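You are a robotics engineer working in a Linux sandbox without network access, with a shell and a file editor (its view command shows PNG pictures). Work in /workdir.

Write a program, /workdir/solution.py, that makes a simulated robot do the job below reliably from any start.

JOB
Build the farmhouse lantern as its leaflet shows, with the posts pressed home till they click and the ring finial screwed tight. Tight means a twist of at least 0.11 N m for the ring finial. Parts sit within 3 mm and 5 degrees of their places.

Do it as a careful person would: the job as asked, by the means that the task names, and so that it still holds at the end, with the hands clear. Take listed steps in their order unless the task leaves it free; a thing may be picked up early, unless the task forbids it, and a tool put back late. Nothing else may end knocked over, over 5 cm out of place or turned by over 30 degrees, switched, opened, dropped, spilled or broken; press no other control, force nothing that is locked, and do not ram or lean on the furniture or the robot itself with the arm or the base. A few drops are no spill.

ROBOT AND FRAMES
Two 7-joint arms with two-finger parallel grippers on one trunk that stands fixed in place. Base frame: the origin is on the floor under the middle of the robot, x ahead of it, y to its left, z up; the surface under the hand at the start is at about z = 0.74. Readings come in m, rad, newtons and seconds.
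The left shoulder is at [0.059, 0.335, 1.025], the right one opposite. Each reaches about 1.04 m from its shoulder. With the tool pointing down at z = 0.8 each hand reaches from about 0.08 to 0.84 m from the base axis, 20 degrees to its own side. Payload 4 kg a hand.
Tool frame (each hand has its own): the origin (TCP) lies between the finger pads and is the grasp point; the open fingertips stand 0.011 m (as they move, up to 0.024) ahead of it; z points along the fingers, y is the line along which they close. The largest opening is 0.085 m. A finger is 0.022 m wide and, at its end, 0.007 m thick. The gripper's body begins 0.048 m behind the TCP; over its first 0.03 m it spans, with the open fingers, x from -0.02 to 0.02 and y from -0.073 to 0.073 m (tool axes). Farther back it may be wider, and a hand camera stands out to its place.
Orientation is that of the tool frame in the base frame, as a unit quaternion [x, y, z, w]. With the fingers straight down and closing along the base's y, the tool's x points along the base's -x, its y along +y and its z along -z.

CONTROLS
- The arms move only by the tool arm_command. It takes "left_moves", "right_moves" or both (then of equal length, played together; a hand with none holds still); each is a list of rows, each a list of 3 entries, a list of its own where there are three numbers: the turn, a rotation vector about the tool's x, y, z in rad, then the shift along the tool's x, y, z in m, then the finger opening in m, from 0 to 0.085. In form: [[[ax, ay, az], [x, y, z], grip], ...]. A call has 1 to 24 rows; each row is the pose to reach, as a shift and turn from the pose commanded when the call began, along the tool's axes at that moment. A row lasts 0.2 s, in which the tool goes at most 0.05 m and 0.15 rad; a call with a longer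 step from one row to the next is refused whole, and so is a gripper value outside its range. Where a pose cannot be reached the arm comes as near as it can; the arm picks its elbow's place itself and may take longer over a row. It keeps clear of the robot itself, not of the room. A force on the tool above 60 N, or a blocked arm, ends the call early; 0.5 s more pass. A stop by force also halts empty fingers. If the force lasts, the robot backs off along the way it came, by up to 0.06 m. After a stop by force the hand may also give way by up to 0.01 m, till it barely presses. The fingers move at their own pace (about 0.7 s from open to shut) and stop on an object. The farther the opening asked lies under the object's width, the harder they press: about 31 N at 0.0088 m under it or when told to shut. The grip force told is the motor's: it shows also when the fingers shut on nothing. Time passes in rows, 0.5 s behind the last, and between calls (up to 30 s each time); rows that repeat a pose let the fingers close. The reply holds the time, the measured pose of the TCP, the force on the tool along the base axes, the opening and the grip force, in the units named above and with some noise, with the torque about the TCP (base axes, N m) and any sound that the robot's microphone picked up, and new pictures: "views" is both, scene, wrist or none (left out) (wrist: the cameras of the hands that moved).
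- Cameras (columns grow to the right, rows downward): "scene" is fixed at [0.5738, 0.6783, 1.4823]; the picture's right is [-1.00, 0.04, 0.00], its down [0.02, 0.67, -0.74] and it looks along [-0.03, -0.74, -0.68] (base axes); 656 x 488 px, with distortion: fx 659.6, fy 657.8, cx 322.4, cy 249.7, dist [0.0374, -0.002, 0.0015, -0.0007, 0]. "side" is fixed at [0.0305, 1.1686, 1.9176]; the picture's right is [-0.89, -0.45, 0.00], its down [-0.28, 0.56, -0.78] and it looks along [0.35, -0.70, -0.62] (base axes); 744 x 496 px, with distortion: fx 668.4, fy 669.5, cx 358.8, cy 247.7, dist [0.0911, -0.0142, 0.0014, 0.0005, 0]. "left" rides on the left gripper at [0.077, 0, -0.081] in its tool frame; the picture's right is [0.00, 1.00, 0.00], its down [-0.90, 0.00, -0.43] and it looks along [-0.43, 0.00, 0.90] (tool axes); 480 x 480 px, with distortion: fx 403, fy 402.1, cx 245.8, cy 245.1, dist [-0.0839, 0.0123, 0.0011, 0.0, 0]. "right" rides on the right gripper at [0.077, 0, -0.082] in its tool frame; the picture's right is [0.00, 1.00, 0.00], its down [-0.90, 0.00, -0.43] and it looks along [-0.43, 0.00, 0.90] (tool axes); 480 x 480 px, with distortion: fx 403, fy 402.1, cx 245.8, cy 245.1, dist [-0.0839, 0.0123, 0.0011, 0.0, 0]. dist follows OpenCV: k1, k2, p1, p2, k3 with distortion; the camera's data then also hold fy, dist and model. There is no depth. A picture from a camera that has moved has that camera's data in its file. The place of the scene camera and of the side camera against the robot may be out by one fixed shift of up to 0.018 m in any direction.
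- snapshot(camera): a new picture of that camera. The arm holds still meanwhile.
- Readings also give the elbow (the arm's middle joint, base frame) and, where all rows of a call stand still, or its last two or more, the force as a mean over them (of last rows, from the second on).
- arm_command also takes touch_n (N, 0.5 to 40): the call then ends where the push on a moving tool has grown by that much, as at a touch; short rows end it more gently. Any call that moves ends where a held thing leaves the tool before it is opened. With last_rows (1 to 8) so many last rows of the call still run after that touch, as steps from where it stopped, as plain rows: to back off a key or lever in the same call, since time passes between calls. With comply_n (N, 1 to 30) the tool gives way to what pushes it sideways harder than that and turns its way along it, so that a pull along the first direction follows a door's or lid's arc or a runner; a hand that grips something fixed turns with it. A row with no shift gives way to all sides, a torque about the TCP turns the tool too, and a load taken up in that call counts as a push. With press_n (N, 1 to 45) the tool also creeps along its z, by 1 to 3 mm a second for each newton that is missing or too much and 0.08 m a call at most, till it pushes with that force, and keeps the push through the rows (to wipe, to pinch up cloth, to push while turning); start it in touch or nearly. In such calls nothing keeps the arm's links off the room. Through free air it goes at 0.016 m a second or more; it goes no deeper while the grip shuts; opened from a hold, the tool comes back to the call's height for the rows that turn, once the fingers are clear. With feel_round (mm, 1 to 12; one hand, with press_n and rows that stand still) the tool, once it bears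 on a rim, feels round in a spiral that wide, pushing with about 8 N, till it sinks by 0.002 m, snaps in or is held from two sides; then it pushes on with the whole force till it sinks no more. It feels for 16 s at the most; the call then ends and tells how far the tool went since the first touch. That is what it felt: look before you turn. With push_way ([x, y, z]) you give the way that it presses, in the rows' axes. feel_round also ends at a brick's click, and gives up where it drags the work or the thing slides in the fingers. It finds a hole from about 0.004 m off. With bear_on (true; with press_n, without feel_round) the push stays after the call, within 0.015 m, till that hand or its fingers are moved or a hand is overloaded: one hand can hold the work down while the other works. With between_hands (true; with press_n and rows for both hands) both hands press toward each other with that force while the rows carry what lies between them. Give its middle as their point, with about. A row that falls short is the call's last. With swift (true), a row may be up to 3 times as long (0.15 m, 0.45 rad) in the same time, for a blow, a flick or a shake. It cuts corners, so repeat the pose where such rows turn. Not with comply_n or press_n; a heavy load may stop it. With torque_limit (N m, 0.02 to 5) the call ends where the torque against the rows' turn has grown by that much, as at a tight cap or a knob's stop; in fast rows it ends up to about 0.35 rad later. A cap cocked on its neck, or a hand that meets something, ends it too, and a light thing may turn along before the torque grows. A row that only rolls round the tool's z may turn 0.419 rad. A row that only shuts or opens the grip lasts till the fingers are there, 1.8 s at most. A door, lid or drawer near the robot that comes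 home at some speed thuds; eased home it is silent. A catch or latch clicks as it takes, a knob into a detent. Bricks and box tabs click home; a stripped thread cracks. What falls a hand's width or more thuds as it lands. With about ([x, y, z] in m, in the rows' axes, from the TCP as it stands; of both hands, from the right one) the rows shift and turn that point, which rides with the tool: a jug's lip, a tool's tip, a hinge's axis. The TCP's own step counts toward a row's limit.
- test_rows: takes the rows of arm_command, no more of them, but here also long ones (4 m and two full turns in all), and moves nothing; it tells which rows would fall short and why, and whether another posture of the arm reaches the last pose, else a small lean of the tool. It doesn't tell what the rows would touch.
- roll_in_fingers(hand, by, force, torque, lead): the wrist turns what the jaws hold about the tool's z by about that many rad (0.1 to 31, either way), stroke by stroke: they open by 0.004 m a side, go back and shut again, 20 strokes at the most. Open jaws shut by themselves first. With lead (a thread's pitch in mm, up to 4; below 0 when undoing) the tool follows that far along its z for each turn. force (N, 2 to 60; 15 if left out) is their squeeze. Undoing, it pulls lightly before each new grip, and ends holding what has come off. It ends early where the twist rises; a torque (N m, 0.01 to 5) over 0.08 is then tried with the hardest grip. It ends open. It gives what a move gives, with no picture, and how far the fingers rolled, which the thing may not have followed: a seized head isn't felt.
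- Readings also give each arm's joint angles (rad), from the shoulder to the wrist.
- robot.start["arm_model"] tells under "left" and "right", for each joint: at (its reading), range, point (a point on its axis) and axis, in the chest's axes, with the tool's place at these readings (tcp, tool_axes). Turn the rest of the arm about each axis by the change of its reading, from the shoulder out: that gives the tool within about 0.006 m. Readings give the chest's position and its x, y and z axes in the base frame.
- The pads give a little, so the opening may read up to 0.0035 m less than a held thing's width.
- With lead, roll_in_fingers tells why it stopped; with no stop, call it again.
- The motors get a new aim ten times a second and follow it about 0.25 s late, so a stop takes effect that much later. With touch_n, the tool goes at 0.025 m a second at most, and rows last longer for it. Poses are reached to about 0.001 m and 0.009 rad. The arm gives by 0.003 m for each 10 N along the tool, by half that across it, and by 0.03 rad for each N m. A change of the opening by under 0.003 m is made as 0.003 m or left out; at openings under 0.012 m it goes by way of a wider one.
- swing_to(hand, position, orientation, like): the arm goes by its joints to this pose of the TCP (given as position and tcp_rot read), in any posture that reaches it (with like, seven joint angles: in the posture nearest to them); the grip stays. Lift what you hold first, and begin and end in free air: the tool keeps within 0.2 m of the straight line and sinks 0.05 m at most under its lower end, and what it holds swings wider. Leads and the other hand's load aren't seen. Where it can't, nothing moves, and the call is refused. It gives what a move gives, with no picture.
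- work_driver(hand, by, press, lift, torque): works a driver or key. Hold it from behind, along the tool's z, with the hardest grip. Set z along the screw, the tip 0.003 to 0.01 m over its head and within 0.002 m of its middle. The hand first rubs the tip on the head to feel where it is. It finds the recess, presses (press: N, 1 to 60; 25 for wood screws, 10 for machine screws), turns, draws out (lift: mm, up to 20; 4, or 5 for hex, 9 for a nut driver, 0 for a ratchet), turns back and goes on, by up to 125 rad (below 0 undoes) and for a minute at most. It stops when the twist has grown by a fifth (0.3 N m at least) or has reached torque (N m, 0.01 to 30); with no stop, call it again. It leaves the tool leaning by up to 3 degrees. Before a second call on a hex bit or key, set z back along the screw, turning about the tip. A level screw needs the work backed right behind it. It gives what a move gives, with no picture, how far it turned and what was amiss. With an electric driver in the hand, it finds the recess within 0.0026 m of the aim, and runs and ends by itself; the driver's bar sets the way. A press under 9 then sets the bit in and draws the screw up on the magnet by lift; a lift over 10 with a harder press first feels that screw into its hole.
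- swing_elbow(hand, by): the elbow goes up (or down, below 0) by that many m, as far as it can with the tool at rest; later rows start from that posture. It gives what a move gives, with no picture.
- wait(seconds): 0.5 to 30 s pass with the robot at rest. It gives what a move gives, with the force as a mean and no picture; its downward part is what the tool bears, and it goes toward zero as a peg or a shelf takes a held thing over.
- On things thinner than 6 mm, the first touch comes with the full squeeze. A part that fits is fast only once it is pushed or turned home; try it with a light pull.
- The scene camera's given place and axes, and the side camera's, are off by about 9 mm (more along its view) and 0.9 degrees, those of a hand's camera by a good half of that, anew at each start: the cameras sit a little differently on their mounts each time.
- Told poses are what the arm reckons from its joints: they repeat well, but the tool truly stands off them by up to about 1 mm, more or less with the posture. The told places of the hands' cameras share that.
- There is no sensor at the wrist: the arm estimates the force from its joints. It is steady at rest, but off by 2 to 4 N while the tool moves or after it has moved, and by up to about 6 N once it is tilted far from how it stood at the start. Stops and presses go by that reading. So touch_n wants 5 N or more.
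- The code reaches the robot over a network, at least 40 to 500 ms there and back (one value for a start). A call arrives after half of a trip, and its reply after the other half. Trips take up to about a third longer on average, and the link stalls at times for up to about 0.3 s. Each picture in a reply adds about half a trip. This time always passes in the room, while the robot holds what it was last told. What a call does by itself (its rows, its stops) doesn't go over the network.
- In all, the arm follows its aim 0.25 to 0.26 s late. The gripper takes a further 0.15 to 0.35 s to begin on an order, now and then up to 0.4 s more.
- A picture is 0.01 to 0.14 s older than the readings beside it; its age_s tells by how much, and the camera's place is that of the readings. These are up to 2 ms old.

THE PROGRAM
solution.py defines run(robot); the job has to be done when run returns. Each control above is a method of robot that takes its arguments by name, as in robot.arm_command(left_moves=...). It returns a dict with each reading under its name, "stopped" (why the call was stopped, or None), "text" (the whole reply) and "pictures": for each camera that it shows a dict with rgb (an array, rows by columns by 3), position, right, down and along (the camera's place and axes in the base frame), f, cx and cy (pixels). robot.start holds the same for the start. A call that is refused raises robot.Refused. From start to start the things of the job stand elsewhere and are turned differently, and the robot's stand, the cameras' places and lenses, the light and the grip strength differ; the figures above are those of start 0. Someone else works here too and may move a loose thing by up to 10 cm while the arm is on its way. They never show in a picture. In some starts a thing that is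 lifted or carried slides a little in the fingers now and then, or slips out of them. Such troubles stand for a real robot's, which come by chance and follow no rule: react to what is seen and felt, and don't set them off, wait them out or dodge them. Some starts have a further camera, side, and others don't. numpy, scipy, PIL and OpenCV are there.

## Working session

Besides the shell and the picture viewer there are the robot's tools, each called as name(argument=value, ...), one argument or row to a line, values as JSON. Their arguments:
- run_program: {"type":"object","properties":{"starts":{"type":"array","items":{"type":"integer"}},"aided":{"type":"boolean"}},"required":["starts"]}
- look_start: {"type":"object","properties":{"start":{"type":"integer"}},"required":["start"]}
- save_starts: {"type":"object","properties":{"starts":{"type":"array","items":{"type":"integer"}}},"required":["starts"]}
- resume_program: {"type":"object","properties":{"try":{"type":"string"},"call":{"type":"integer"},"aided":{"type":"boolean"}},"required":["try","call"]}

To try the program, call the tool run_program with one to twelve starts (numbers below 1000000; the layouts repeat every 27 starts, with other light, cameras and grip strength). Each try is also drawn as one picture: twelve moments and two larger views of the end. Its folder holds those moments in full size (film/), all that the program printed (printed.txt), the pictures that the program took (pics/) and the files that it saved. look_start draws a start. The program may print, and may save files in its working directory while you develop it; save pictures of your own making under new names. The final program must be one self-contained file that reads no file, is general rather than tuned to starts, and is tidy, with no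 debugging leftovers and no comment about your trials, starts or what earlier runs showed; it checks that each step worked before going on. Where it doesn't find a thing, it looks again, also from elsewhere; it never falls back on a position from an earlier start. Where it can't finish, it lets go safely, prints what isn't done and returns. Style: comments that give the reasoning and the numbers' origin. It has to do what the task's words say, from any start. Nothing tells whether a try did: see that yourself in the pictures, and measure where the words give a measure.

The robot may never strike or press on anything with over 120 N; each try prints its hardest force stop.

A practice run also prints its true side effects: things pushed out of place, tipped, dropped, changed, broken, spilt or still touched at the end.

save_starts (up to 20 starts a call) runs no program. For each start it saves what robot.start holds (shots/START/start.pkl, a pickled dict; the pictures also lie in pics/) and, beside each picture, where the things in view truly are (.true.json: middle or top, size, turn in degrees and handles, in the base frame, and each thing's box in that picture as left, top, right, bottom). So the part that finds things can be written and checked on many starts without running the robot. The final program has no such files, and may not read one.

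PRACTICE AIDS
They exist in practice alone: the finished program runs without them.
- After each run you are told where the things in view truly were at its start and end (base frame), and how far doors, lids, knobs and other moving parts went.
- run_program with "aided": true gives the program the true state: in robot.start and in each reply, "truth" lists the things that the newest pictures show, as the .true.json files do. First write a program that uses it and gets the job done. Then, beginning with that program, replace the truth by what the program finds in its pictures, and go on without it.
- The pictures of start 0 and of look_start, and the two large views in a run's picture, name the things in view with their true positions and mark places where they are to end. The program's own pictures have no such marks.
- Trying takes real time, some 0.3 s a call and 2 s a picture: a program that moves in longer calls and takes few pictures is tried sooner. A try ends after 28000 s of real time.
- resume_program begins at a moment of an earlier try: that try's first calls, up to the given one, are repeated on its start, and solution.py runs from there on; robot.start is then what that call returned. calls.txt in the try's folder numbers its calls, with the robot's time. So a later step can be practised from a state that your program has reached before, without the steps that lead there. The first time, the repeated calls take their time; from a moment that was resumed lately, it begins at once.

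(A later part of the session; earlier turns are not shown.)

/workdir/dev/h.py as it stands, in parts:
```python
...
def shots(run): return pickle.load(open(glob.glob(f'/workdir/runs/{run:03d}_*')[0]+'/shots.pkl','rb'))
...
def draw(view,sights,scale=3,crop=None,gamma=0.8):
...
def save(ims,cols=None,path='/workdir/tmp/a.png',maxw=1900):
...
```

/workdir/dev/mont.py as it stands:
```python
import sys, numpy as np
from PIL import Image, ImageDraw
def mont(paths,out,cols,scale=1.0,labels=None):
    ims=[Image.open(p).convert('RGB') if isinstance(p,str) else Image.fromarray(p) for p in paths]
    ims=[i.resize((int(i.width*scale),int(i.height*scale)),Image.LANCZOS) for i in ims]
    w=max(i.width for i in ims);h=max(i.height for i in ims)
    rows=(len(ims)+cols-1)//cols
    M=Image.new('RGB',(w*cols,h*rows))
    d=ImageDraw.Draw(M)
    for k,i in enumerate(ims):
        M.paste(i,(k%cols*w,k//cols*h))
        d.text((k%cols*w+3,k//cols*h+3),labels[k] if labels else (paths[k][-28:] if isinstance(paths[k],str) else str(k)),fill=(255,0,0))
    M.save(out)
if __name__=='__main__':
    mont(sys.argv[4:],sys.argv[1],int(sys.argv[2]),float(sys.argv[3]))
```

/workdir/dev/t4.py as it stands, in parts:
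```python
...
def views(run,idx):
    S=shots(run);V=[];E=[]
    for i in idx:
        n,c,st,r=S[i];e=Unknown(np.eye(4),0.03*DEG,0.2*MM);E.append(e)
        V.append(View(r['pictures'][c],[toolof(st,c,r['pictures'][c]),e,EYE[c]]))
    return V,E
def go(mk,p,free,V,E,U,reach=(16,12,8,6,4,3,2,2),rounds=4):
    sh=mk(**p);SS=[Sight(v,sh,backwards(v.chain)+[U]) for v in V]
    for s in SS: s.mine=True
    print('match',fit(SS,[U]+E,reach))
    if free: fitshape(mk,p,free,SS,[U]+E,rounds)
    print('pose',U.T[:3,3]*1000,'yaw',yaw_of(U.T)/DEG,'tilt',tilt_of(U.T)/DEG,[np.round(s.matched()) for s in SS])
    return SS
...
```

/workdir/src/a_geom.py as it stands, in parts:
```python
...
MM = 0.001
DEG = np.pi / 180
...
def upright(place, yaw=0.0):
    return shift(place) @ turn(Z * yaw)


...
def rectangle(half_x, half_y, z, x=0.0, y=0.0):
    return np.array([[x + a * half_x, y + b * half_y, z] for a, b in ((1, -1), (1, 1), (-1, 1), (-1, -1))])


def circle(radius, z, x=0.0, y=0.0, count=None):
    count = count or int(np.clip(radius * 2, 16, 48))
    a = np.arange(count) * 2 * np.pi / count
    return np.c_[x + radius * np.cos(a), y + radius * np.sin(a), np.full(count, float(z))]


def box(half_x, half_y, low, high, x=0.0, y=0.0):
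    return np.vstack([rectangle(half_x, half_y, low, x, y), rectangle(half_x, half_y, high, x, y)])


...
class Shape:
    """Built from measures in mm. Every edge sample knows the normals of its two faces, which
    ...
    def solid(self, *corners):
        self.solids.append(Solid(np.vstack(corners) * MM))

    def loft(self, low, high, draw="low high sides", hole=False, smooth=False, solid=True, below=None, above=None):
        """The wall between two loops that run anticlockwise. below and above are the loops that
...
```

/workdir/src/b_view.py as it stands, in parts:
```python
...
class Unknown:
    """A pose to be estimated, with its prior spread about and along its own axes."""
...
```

```bash
cd /workdir; cat dev/t1.py dev/t3.py dev/t4.py dev/t5.py dev/show.py dev/show1.py; for r in 5 6 7 8 9 11 12; do python3 - <<EOF
import sys; sys.path.insert(0,'dev')
from h import *
try:
    S=shots($r); print($r,[(i,s[0],s[1][0]) for i,s in enumerate(S)])
except Exception as e: print($r,e)
EOF
done
```

```text
exec(open('/workdir/dev/h.py').read())
def mkbase(half=68,at=52,sock=6.3,rec=28,th=24):
    s=Shape(); s.loft(rectangle(half,half,-th),rectangle(half,half,0),'high')
    for a in(-1,1):
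        for b in(-1,1): s.loft(rectangle(sock,sock,-10,a*at,b*at),rectangle(sock,sock,0,a*at,b*at),'high',hole=True)
    s.loft(circle(rec,-10,count=48),circle(rec,0,count=48),'high',hole=True)
    return s
if __name__=='__main__':
  S=shots(6)
  for h in ('right','left'):
    eye=Unknown(np.eye(4),0.6*DEG,6*MM); B=Unknown(shift(0.61,-0.015,0.773),3*DEG,10*MM)
    V=[];E=[]
    for n,c,st,r in S:
        if n=='cal' and c==h:
            e=Unknown(np.eye(4),0.03*DEG,0.3*MM);E.append(e)
            V.append(View(r['pictures'][c],[told(r['pictures'][c]),e,eye]))
    sh=mkbase();SS=[Sight(v,sh,backwards(v.chain)+[B]) for v in V]
    for s in SS: s.mine=True
    t=time.time()
    print(fit(SS,[eye,B]+E,(16,12,8,6,4,3,2,2)),time.time()-t)
    fitshape(mkbase,dict(half=68,at=52,sock=6.3,rec=28),['half','at','sock','rec'],SS,[eye,B]+E)
    print(h,'eye',six(eye.T),'B',six(inv(B.prior)@B.T))
    for e,s in zip(E,SS): print('   ',six(e.T),s.matched())
  save([draw(V[i],SS,2) for i in (2,8)])
exec(open('/workdir/dev/h.py').read())
exec(open('/workdir/dev/t1.py').read().split('\n',1)[1].split("if __name__")[0])
def mkfing(w=85,tip=11,hw=11,ln=37.5,th=7.3,x0=0,y0=0):
    s=Shape(dark=True)
    for sg in(-1,1):
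        i,o=sg*w/2+y0,sg*(w/2+th)+y0
        s.edge((hw+x0,i,tip),(-hw+x0+3,i,tip),Z,-sg*Y)
        s.edge((-hw+x0,i,tip-3),(-hw+x0,i,tip-ln),-X,-sg*Y)
        s.edge((hw+x0,o,tip-3),(hw+x0,o,tip-ln),X,sg*Y)
        s.edge((hw+x0,i+sg*1,tip),(hw+x0,o,tip),X,Z)
        s.edge((hw+x0,i+sg*2,tip-ln),(hw+x0,o,tip-ln),X,-Z)
    return s
S=shots(6);out=[]
for h in ('right','left'):
    eye=Unknown(MOUNT0,0.6*DEG,6*MM); B=Unknown(shift(0.61,-0.015,0.773),3*DEG,10*MM)
    V=[];E=[]
    for n,c,st,r in S:
        if n=='cal' and c==h:
            e=Unknown(np.eye(4),0.03*DEG,0.3*MM);E.append(e)
            V.append(View(r['pictures'][c],[toolof(st,c,r['pictures'][c]),e,eye]))
    sh=mkbase(sock=6.4,rec=27.8);SS=[Sight(v,sh,backwards(v.chain)+[B]) for v in V]
    print(fit(SS,[eye,B]+E,(16,12,8,6,4,3,2,2)))
    print(h,'eye',six(inv(MOUNT0)@eye.T),'B',six(inv(B.prior)@B.T),'e',np.std([six(e.T) for e in E],0))
    pickle.dump(eye.T,open(f'/workdir/tmp/eye6{h}.pkl','wb'))
    for n,c,st,r in S:
        if n.startswith('finger') and c==h and st[h+'_opening']>0.005:
            w=st[h+'_opening']*1000
            v=View(r['pictures'][c],[eye.T]);u=Unknown(np.eye(4),1e-6,1e-6)
            p=dict(w=w,tip=24-(57-np.sqrt(57**2-(w/2-6)**2)),hw=11,ln=37.5,th=7.0,x0=0,y0=0)
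            s=Sight(v,mkfing(**p),[inv(eye.T),u]);s.mine=True
            print(w,end=' ');fitshape(mkfing,p,['w','tip','ln','th','x0','y0'],[s],[u],5)
            if w>80 or 35<w<45: out.append(draw(v,[s],2,(0,280,480,480)))
save(out,2)
exec(open('/workdir/dev/h.py').read())
EYE={h:pickle.load(open(f'/workdir/tmp/eye6{h}.pkl','rb')) for h in('left','right')}
def views(run,idx):
    S=shots(run);V=[];E=[]
    for i in idx:
        n,c,st,r=S[i];e=Unknown(np.eye(4),0.03*DEG,0.2*MM);E.append(e)
        V.append(View(r['pictures'][c],[toolof(st,c,r['pictures'][c]),e,EYE[c]]))
    return V,E
def go(mk,p,free,V,E,U,reach=(16,12,8,6,4,3,2,2),rounds=4):
    sh=mk(**p);SS=[Sight(v,sh,backwards(v.chain)+[U]) for v in V]
    for s in SS: s.mine=True
    print('match',fit(SS,[U]+E,reach))
    if free: fitshape(mk,p,free,SS,[U]+E,rounds)
    print('pose',U.T[:3,3]*1000,'yaw',yaw_of(U.T)/DEG,'tilt',tilt_of(U.T)/DEG,[np.round(s.matched()) for s in SS])
    return SS
def mkframe(half=68,op=40,at=52,r=4.7,th=12):
    s=Shape(); s.loft(rectangle(half,half,-th),rectangle(half,half,0),solid=False)
    s.loft(rectangle(op,op,-th),rectangle(op,op,0),'high',hole=True)
    for a in(-1,1):
        s.solid(box(half,(half-op)/2,-th,0,0,a*(half+op)/2));s.solid(box((half-op)/2,half,-th,0,a*(half+op)/2,0))
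        for b in(-1,1): s.loft(circle(r,-10,a*at,b*at,16),circle(r,0,a*at,b*at,16),'high',hole=True)
    return s
def mkroof(half=56,e0=4,e1=7,ch=16,c0=45,c1=65,sr=3,top=83):
    s=Shape(dark=True)
    s.loft(rectangle(half,half,e0),rectangle(half,half,e1),'low sides',above=rectangle(ch,ch,c0))
    s.loft(rectangle(half,half,e1),rectangle(ch,ch,c0),'low sides',below=rectangle(half,half,e0))
    s.loft(rectangle(ch,ch,c0),rectangle(ch,ch,c1),'high sides')
    return s
if __name__=='__main__':
    V,E=views(7,[12,13,14,15])
    U=Unknown(shift(0.743,-0.419,0.765)@turn(X*5*DEG)@turn(Z*-161*DEG),5*DEG,10*MM)
    SS=go(mkframe,dict(half=68,op=40,at=52,r=4.7,th=12),['op','at','r','th'],V,E,U)
    print(repr(to_six(U.T)))
    out=[draw(v,SS,2,'auto') for v in V[1:3]]
    V,E=views(7,[16,17])
    U=Unknown(upright([0.497,-0.375,0.749],-155*DEG),[0.01*DEG,0.01*DEG,2*DEG],[2*MM,2*MM,0.01*MM])
    SS=go(mkroof,dict(half=56,e0=4,e1=7,ch=16,c0=45,c1=65),['e1','ch','c0','c1'],V,E,U)
    out+=[draw(v,SS,3,'auto',0.5) for v in V]
    save(out,2)
exec(open('/workdir/dev/t4.py').read().split("if __name__")[0])
def mkroof(half=56,lip=39,e0=8,e1=11,ch=16,c0=45,c1=65,sr=3,top=83,up=18):
    s=Shape()
    s.loft(rectangle(lip,lip,0),rectangle(lip,lip,e0),'low sides')
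    s.loft(rectangle(half,half,e0),rectangle(half,half,e1),'low sides',above=rectangle(up,up,c0))
    s.loft(rectangle(half,half,e1),rectangle(up,up,c0),'low high sides',below=rectangle(half,half,e0))
    s.loft(rectangle(ch,ch,c0),rectangle(ch,ch,c1),'high sides')
    s.loft(circle(sr,c1),circle(sr,top-1),'sides low',smooth=True)
    return s
def mkfinial(R=18.75,t=3.75,zc=32.5,r0=11,r1=8,h=14):
    s=Shape(dark=True)
    s.torus(R,t,shift(0,0,zc)@turn(X*np.pi/2))
    s.loft(circle(r0,0,count=24),circle(r1,h,count=24),smooth=True)
    return s
if __name__=='__main__':
    V,E=views(11,[11,12,13,14])
    U=Unknown(upright([0.6105,-0.0155,0.907],0),[0.1*DEG,0.1*DEG,2*DEG],[2*MM,2*MM,0.01*MM])
    p=dict(half=56,lip=39,e0=8,e1=11,ch=16,c0=45,c1=65,sr=3,up=18)
    SS=go(mkroof,p,['e0','e1','ch','c0','c1','up','sr'],V,E,U,(4,3,2,2))
    out=[draw(v,SS,3,'auto',0.5) for v in V[1:]]
    V,E=views(11,[7])
    U=Unknown(upright([0.611,-0.016,0.907+0.09+0.003],0),[0.3*DEG,0.3*DEG,2*DEG],[1*MM,1*MM,2*MM])
    SS=go(mkroof,p,['lip'],V,E,U,(6,4,3,2,2));out+=[draw(v,SS,3,'auto',0.5) for v in V]
    V,E=views(7,[3,4,5,0,1,2])
    U=Unknown(upright([0.5,-0.133,0.749],90*DEG),[0.3*DEG,0.3*DEG,2*DEG],[2*MM,2*MM,0.01*MM])
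    SS=go(mkfinial,dict(R=18.75,t=3.75,zc=32.5,r0=10.5,r1=8,h=14),['R','t','zc','r0','r1','h'],V,E,U,(4,3,2,2))
    out+=[draw(v,SS,4,'auto',0.5) for v in V[:5]]
    save(out,3)
import sys,pickle,numpy as np
sys.path.insert(0,'/workdir/dev')
from mont import mont
S=pickle.load(open(sys.argv[1]+'/shots.pkl','rb'))
idx=eval(sys.argv[2]);cols=int(sys.argv[3]);sc=float(sys.argv[4]);rot=len(sys.argv)>5
ims=[list(S[i][3]['pictures'].values())[0]['rgb'] for i in idx]
if rot: ims=[np.ascontiguousarray(i[::-1,::-1]) for i in ims]
mont(ims,'/workdir/tmp/a.png',cols,sc,[f'{i} {S[i][0]}' for i in idx])
import sys,pickle,numpy as np,cv2
from PIL import Image
# usage: run idx x0 y0 x1 y1 scale [more crops...]
S=pickle.load(open(sys.argv[1]+'/shots.pkl','rb'))
outs=[]
for a in sys.argv[2:]:
    i,x0,y0,x1,y1,sc=[int(v) for v in a.split(',')]
    im=list(S[i][3]['pictures'].values())[0]['rgb'][y0:y1,x0:x1]
    im=(255*(im/255.)**0.7).astype(np.uint8)
    outs.append(cv2.resize(im,None,fx=sc,fy=sc,interpolation=cv2.INTER_CUBIC))
H=max(o.shape[0] for o in outs)
Image.fromarray(np.hstack([np.pad(o,((0,H-o.shape[0]),(0,4),(0,0))) for o in outs])).save('/workdir/tmp/a.png')
5 [(0, 'leaf0', 'r'), (1, 'leaf1', 'r'), (2, 'leaf2', 'r'), (3, 'leaf3', 'r'), (4, 'leafb', 'r'), (5, 'leafb', 'r'), (6, 'base', 'r'), (7, 'finial', 'r'), (8, 'wreath', 'r'), (9, 'holder', 'r'), (10, 'roof', 'r'), (11, 'frame', 'r'), (12, 'post', 'l'), (13, 'post', 'l'), (14, 'panel', 'l'), (15, 'panel', 'l'), (16, 'post', 'l'), (17, 'disc', 'l')]
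6 [(0, 'cal', 'r'), (1, 'cal', 'r'), (2, 'cal', 'r'), (3, 'cal', 'r'), (4, 'cal', 'r'), (5, 'cal', 'r'), (6, 'cal', 'r'), (7, 'cal', 'r'), (8, 'cal', 'r'), (9, 'finger0.085', 'r'), (10, 'finger0.07', 'r'), (11, 'finger0.055', 'r'), (12, 'finger0.04', 'r'), (13, 'finger0.025', 'r'), (14, 'finger0.012', 'r'), (15, 'finger0', 'r'), (16, 'cal', 'l'), (17, 'cal', 'l'), (18, 'cal', 'l'), (19, 'cal', 'l'), (20, 'cal', 'l'), (21, 'cal', 'l'), (22, 'cal', 'l'), (23, 'cal', 'l'), (24, 'cal', 'l'), (25, 'finger0.085', 'l'), (26, 'finger0.07', 'l'), (27, 'finger0.055', 'l'), (28, 'finger0.04', 'l'), (29, 'finger0.025', 'l'), (30, 'finger0.012', 'l'), (31, 'finger0', 'l'), (32, 'hand', 'r'), (33, 'hand', 'r'), (34, 'hand', 'r'), (35, 'hand', 'r')]
7 [(0, 'holder', 'r'), (1, 'holder', 'r'), (2, 'holder', 'r'), (3, 'finial', 'r'), (4, 'finial', 'r'), (5, 'finial', 'r'), (6, 'wreath', 'r'), (7, 'wreath', 'r'), (8, 'wreath', 'r'), (9, 'candle', 'r'), (10, 'candle', 'r'), (11, 'candle', 'r'), (12, 'frame', 'r'), (13, 'frame', 'r'), (14, 'frame', 'r'), (15, 'roof', 'r'), (16, 'roof', 'r'), (17, 'roof', 'r'), (18, 'held holder', 'r'), (19, 'holder above', 'r'), (20, 'holder in', 'r'), (21, 'held wreath', 'r'), (22, 'wreath above', 'r'), (23, 'wreath side', 'l'), (24, 'wreath side', 'l'), (25, 'wreath in', 'r'), (26, 'wreath side', 'l'), (27, 'held candle', 'r'), (28, 'candle above', 'r'), (29, 'candle side', 'l'), (30, 'candle side', 'l'), (31, 'candle in', 'r')]
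8 [(0, 'post rack', 'l'), (1, 'held post', 'l'), (2, 'post above', 'l'), (3, 'post side', 'r'), (4, 'post touch', 'r'), (5, 'post in', 'r'), (6, 'held post', 'l'), (7, 'post above', 'l'), (8, 'post side', 'r'), (9, 'post in', 'r'), (10, 'held post', 'l'), (11, 'post above', 'l'), (12, 'post side', 'r'), (13, 'post in', 'r'), (14, 'held post', 'l'), (15, 'post above', 'l'), (16, 'post side', 'r'), (17, 'post in', 'r')]
9 [(0, 'press', 'r'), (1, 'press', 'r'), (2, 'press', 'r'), (3, 'press', 'r'), (4, 'posts', 'r'), (5, 'panel rack', 'l'), (6, 'held panel', 'l'), (7, 'panel above', 'l'), (8, 'panel side', 'r'), (9, 'panel in', 'r'), (10, 'panel rack', 'l'), (11, 'held panel', 'l'), (12, 'panel above', 'l'), (13, 'panel side', 'r'), (14, 'panel in', 'r'), (15, 'panel rack', 'l'), (16, 'held panel', 'l'), (17, 'panel above', 'l'), (18, 'panel side', 'r'), (19, 'panel in', 'r'), (20, 'panel rack', 'l'), (21, 'held panel', 'l'), (22, 'panel above', 'l'), (23, 'panel side', 'r'), (24, 'panel in', 'r')]
11 [(0, 'held frame', 'r'), (1, 'frame above', 'r'), (2, 'frame side', 'l'), (3, 'frame touch', 'l'), (4, 'frame in', 'r'), (5, 'frame in', 'l'), (6, 'held roof', 'r'), (7, 'roof side', 'l'), (8, 'roof above', 'r'), (9, 'roof side', 'l'), (10, 'roof touch', 'l'), (11, 'roof in', 'r'), (12, 'roof in', 'l'), (13, 'stud', 'r'), (14, 'stud', 'l')]
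12 [(0, 'x', 'l'), (1, 'disc pre', 'l'), (2, 'held disc', 'l'), (3, 'disc above', 'l'), (4, 'disc side', 'r'), (5, 'disc touch', 'r'), (6, 'disc in', 'l'), (7, 'disc in', 'r'), (8, 'fin pre', 'r'), (9, 'held fin', 'r'), (10, 'fin above', 'r'), (11, 'fin side', 'l'), (12, 'fin touch', 'l'), (13, 'turned', 'l'), (14, 'let go', 'l'), (15, 'turned', 'l'), (16, 'let go', 'l'), (17, 'turned', 'l'), (18, 'let go', 'l'), (19, 'turned', 'l'), (20, 'let go', 'l'), (21, 'turned', 'l'), (22, 'let go', 'l'), (23, 'turned', 'l')]
```

View /workdir/start0/pics/000_scene.png

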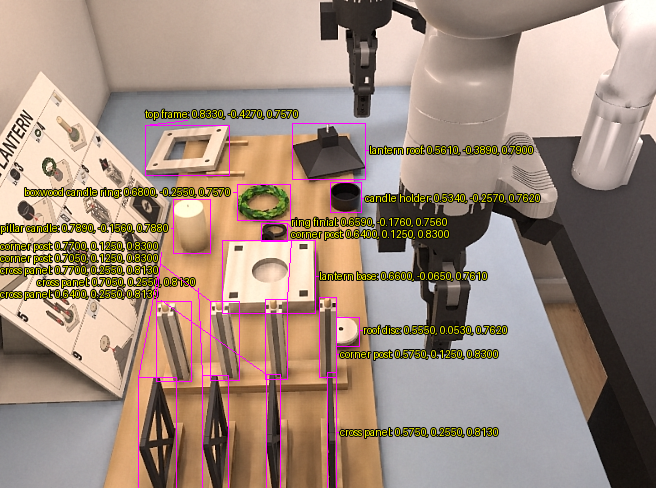

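```bash
cd /workdir; python3 dev/show.py runs/008_start21 "[0,1,2,3,4,5,8,9,12,13,16,17]" 4 1.0; cp tmp/a.png tmp/b.png;  python3 dev/show.py runs/009_start21 "[4,5,6,7,8,9,12,13,18,19,23,24]" 4 1.0
```

```text
(no output)
```

View /workdir/tmp/b.png

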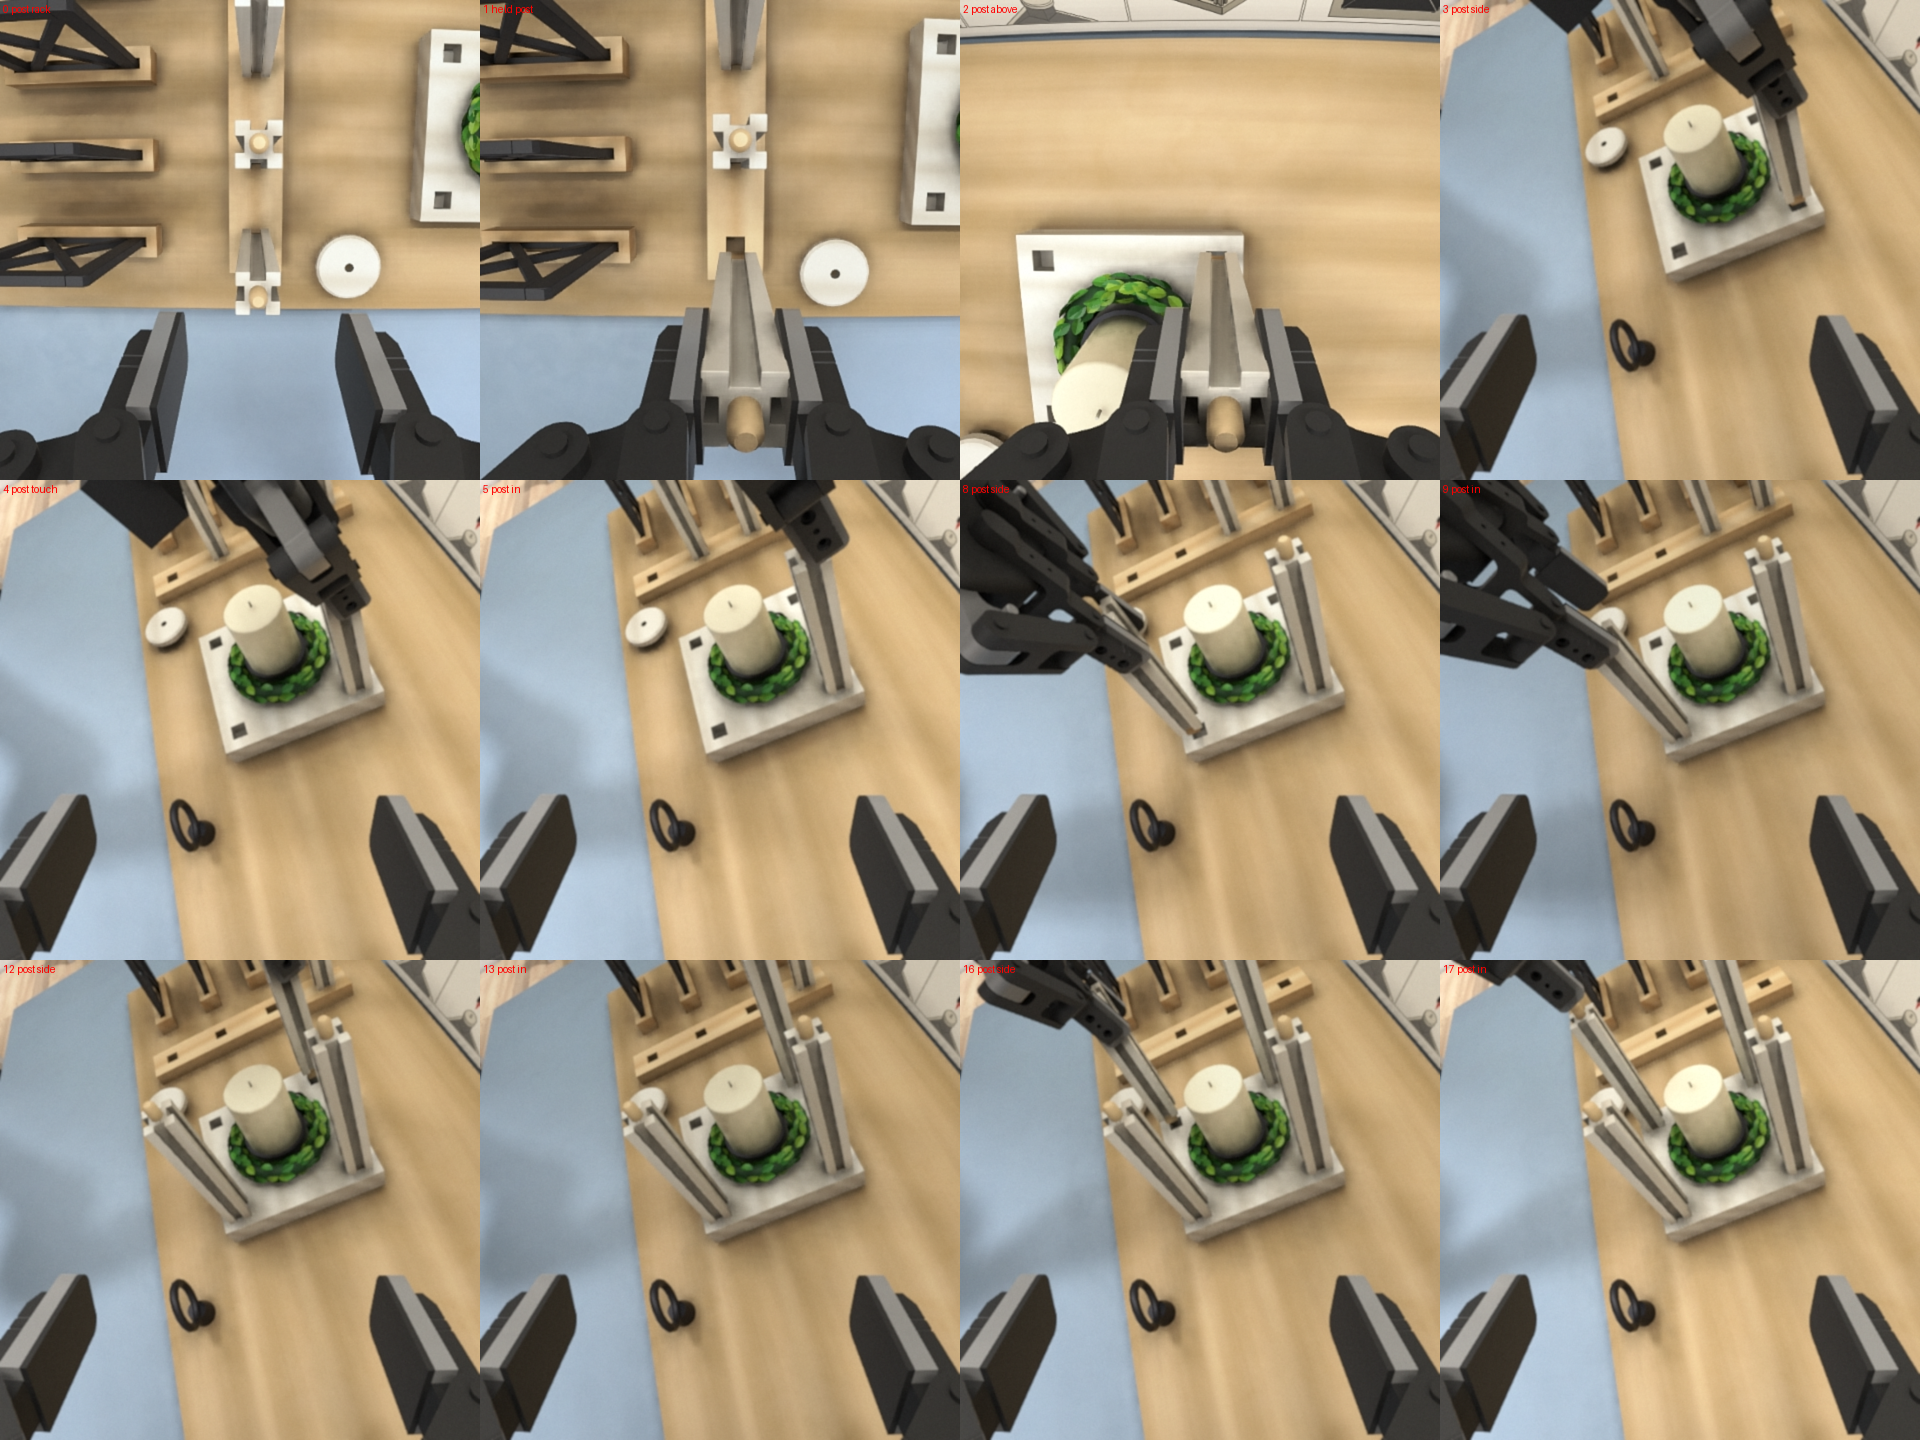

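View /workdir/tmp/a.png

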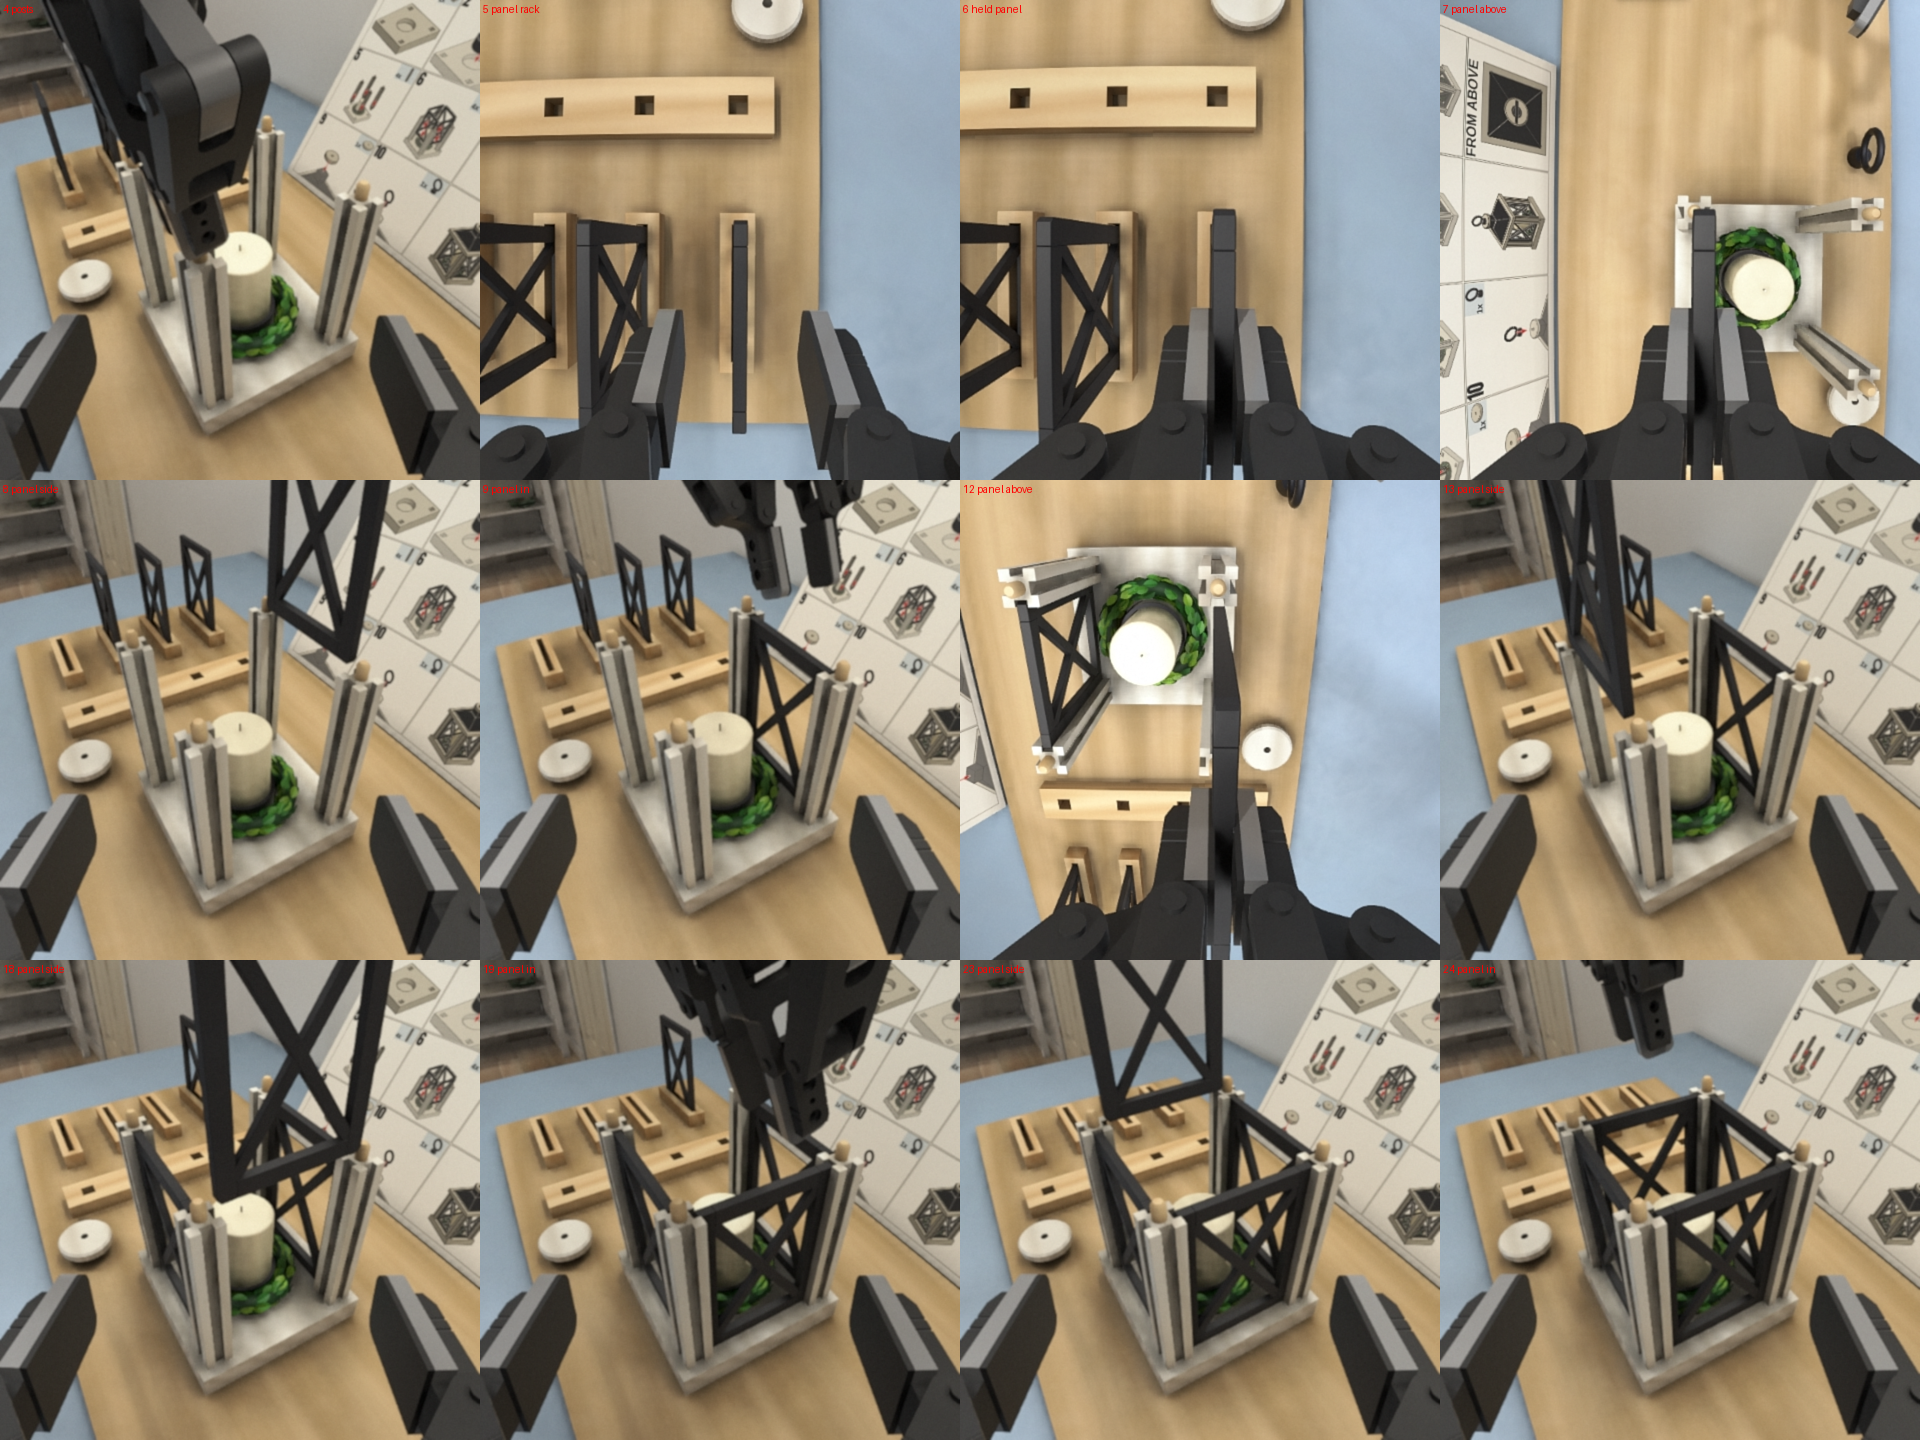

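```bash
cd /workdir; cat > dev/t6.py <<'EOF'
exec(open('/workdir/dev/t4.py').read().split("if __name__")[0])
def mkbase(half=68,at=52,sock=6.4,rec=27.8,th=24):
    s=Shape(); s.loft(rectangle(half,half,-th),rectangle(half,half,0),'high')
    for a in(-1,1):
        for b in(-1,1): s.loft(rectangle(sock,sock,-10,a*at,b*at),rectangle(sock,sock,0,a*at,b*at),'high',hole=True)
    return s
def mkpost(h=10,g=3.6,d=4,L=130,dr=4,dl=11,t=5.5,tl=11,s=None,x=0,y=0):
    s=s or Shape()
    q=np.array([[h,-h],[h,-g],[h-d,-g],[h-d,g],[h,g]])
    loop=np.vstack([q@np.array([[np.cos(a),np.sin(a)],[-np.sin(a),np.cos(a)]]) for a in np.arange(4)*np.pi/2])+[x,y]
    n=len(loop)
    s.loft(np.c_[loop,np.zeros(n)],np.c_[loop,np.full(n,L)],solid=False)
    for a in(-1,1):
        for b in(-1,1): s.solid(box((h-g)/2,(h-g)/2,0,L,x+a*(h+g)/2,y+b*(h+g)/2))
    s.solid(box(h-d,h-d,0,L,x,y))
    s.loft(circle(dr,L,x,y),circle(dr,L+dl-3,x,y),'sides',smooth=True)
    s.loft(rectangle(t,t,-tl,x,y),rectangle(t,t,0,x,y),'low sides')
    return s
if __name__=='__main__':
    S=shots(8)
    out=[]
    # posts in rack
    V,E=views(8,[0,1])
    U=Unknown(upright([0.59,0.175,0.765],0),[0.3*DEG,0.3*DEG,2*DEG],[2*MM,2*MM,2*MM])
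    p=dict(h=10,g=3.6,d=4,L=130,dr=4,dl=11,t=5.5,tl=11)
    SS=go(mkpost,p,['g','d'],V,E,U,(6,4,3,2,2))
    out+=[draw(v,SS,6,'auto',0.9) for v in V]
    V,E=views(8,[5,8,9,12])
    U=Unknown(upright([0.662,-0.067,0.773],0),[0.3*DEG,0.3*DEG,2*DEG],[2*MM,2*MM,2*MM])
    SS=go(mkpost,p,['h','g','d','L','dr'],V,E,U,(6,4,3,2,2))
    out+=[draw(v,SS,5,'auto',0.9) for v in V[1:3]]
    save(out,4)
EOF
python3 dev/t6.py; python3 dev/show1.py runs/008_start21 3,300,130,440,250,5 8,190,200,290,300,6 1,200,230,330,470,4; cp tmp/a.png tmp/b.png; python3 dev/t6.py >/dev/null
```

```text
match 0.9409303407043534
{'g': (3.69, 0.07), 'd': (3.95, 0.09)} medres 0.176
pose [590.281 175.65  763.049] yaw 0.07020141372866577 tilt 0.12005689715661734 [array([74., 79.]), array([82., 87.])]
match 0.8457305157733832
{'h': (9.8, 0.07), 'g': (3.57, 0.04), 'd': (3.24, 0.13), 'L': (131.32, 0.86), 'dr': (3.97, 0.13)} medres 0.309
pose [663.08  -67.194 772.819] yaw -0.9844642552905979 tilt 0.17554654108718862 [array([402., 486.]), array([427., 484.]), array([427., 484.]), array([421., 483.])]
```

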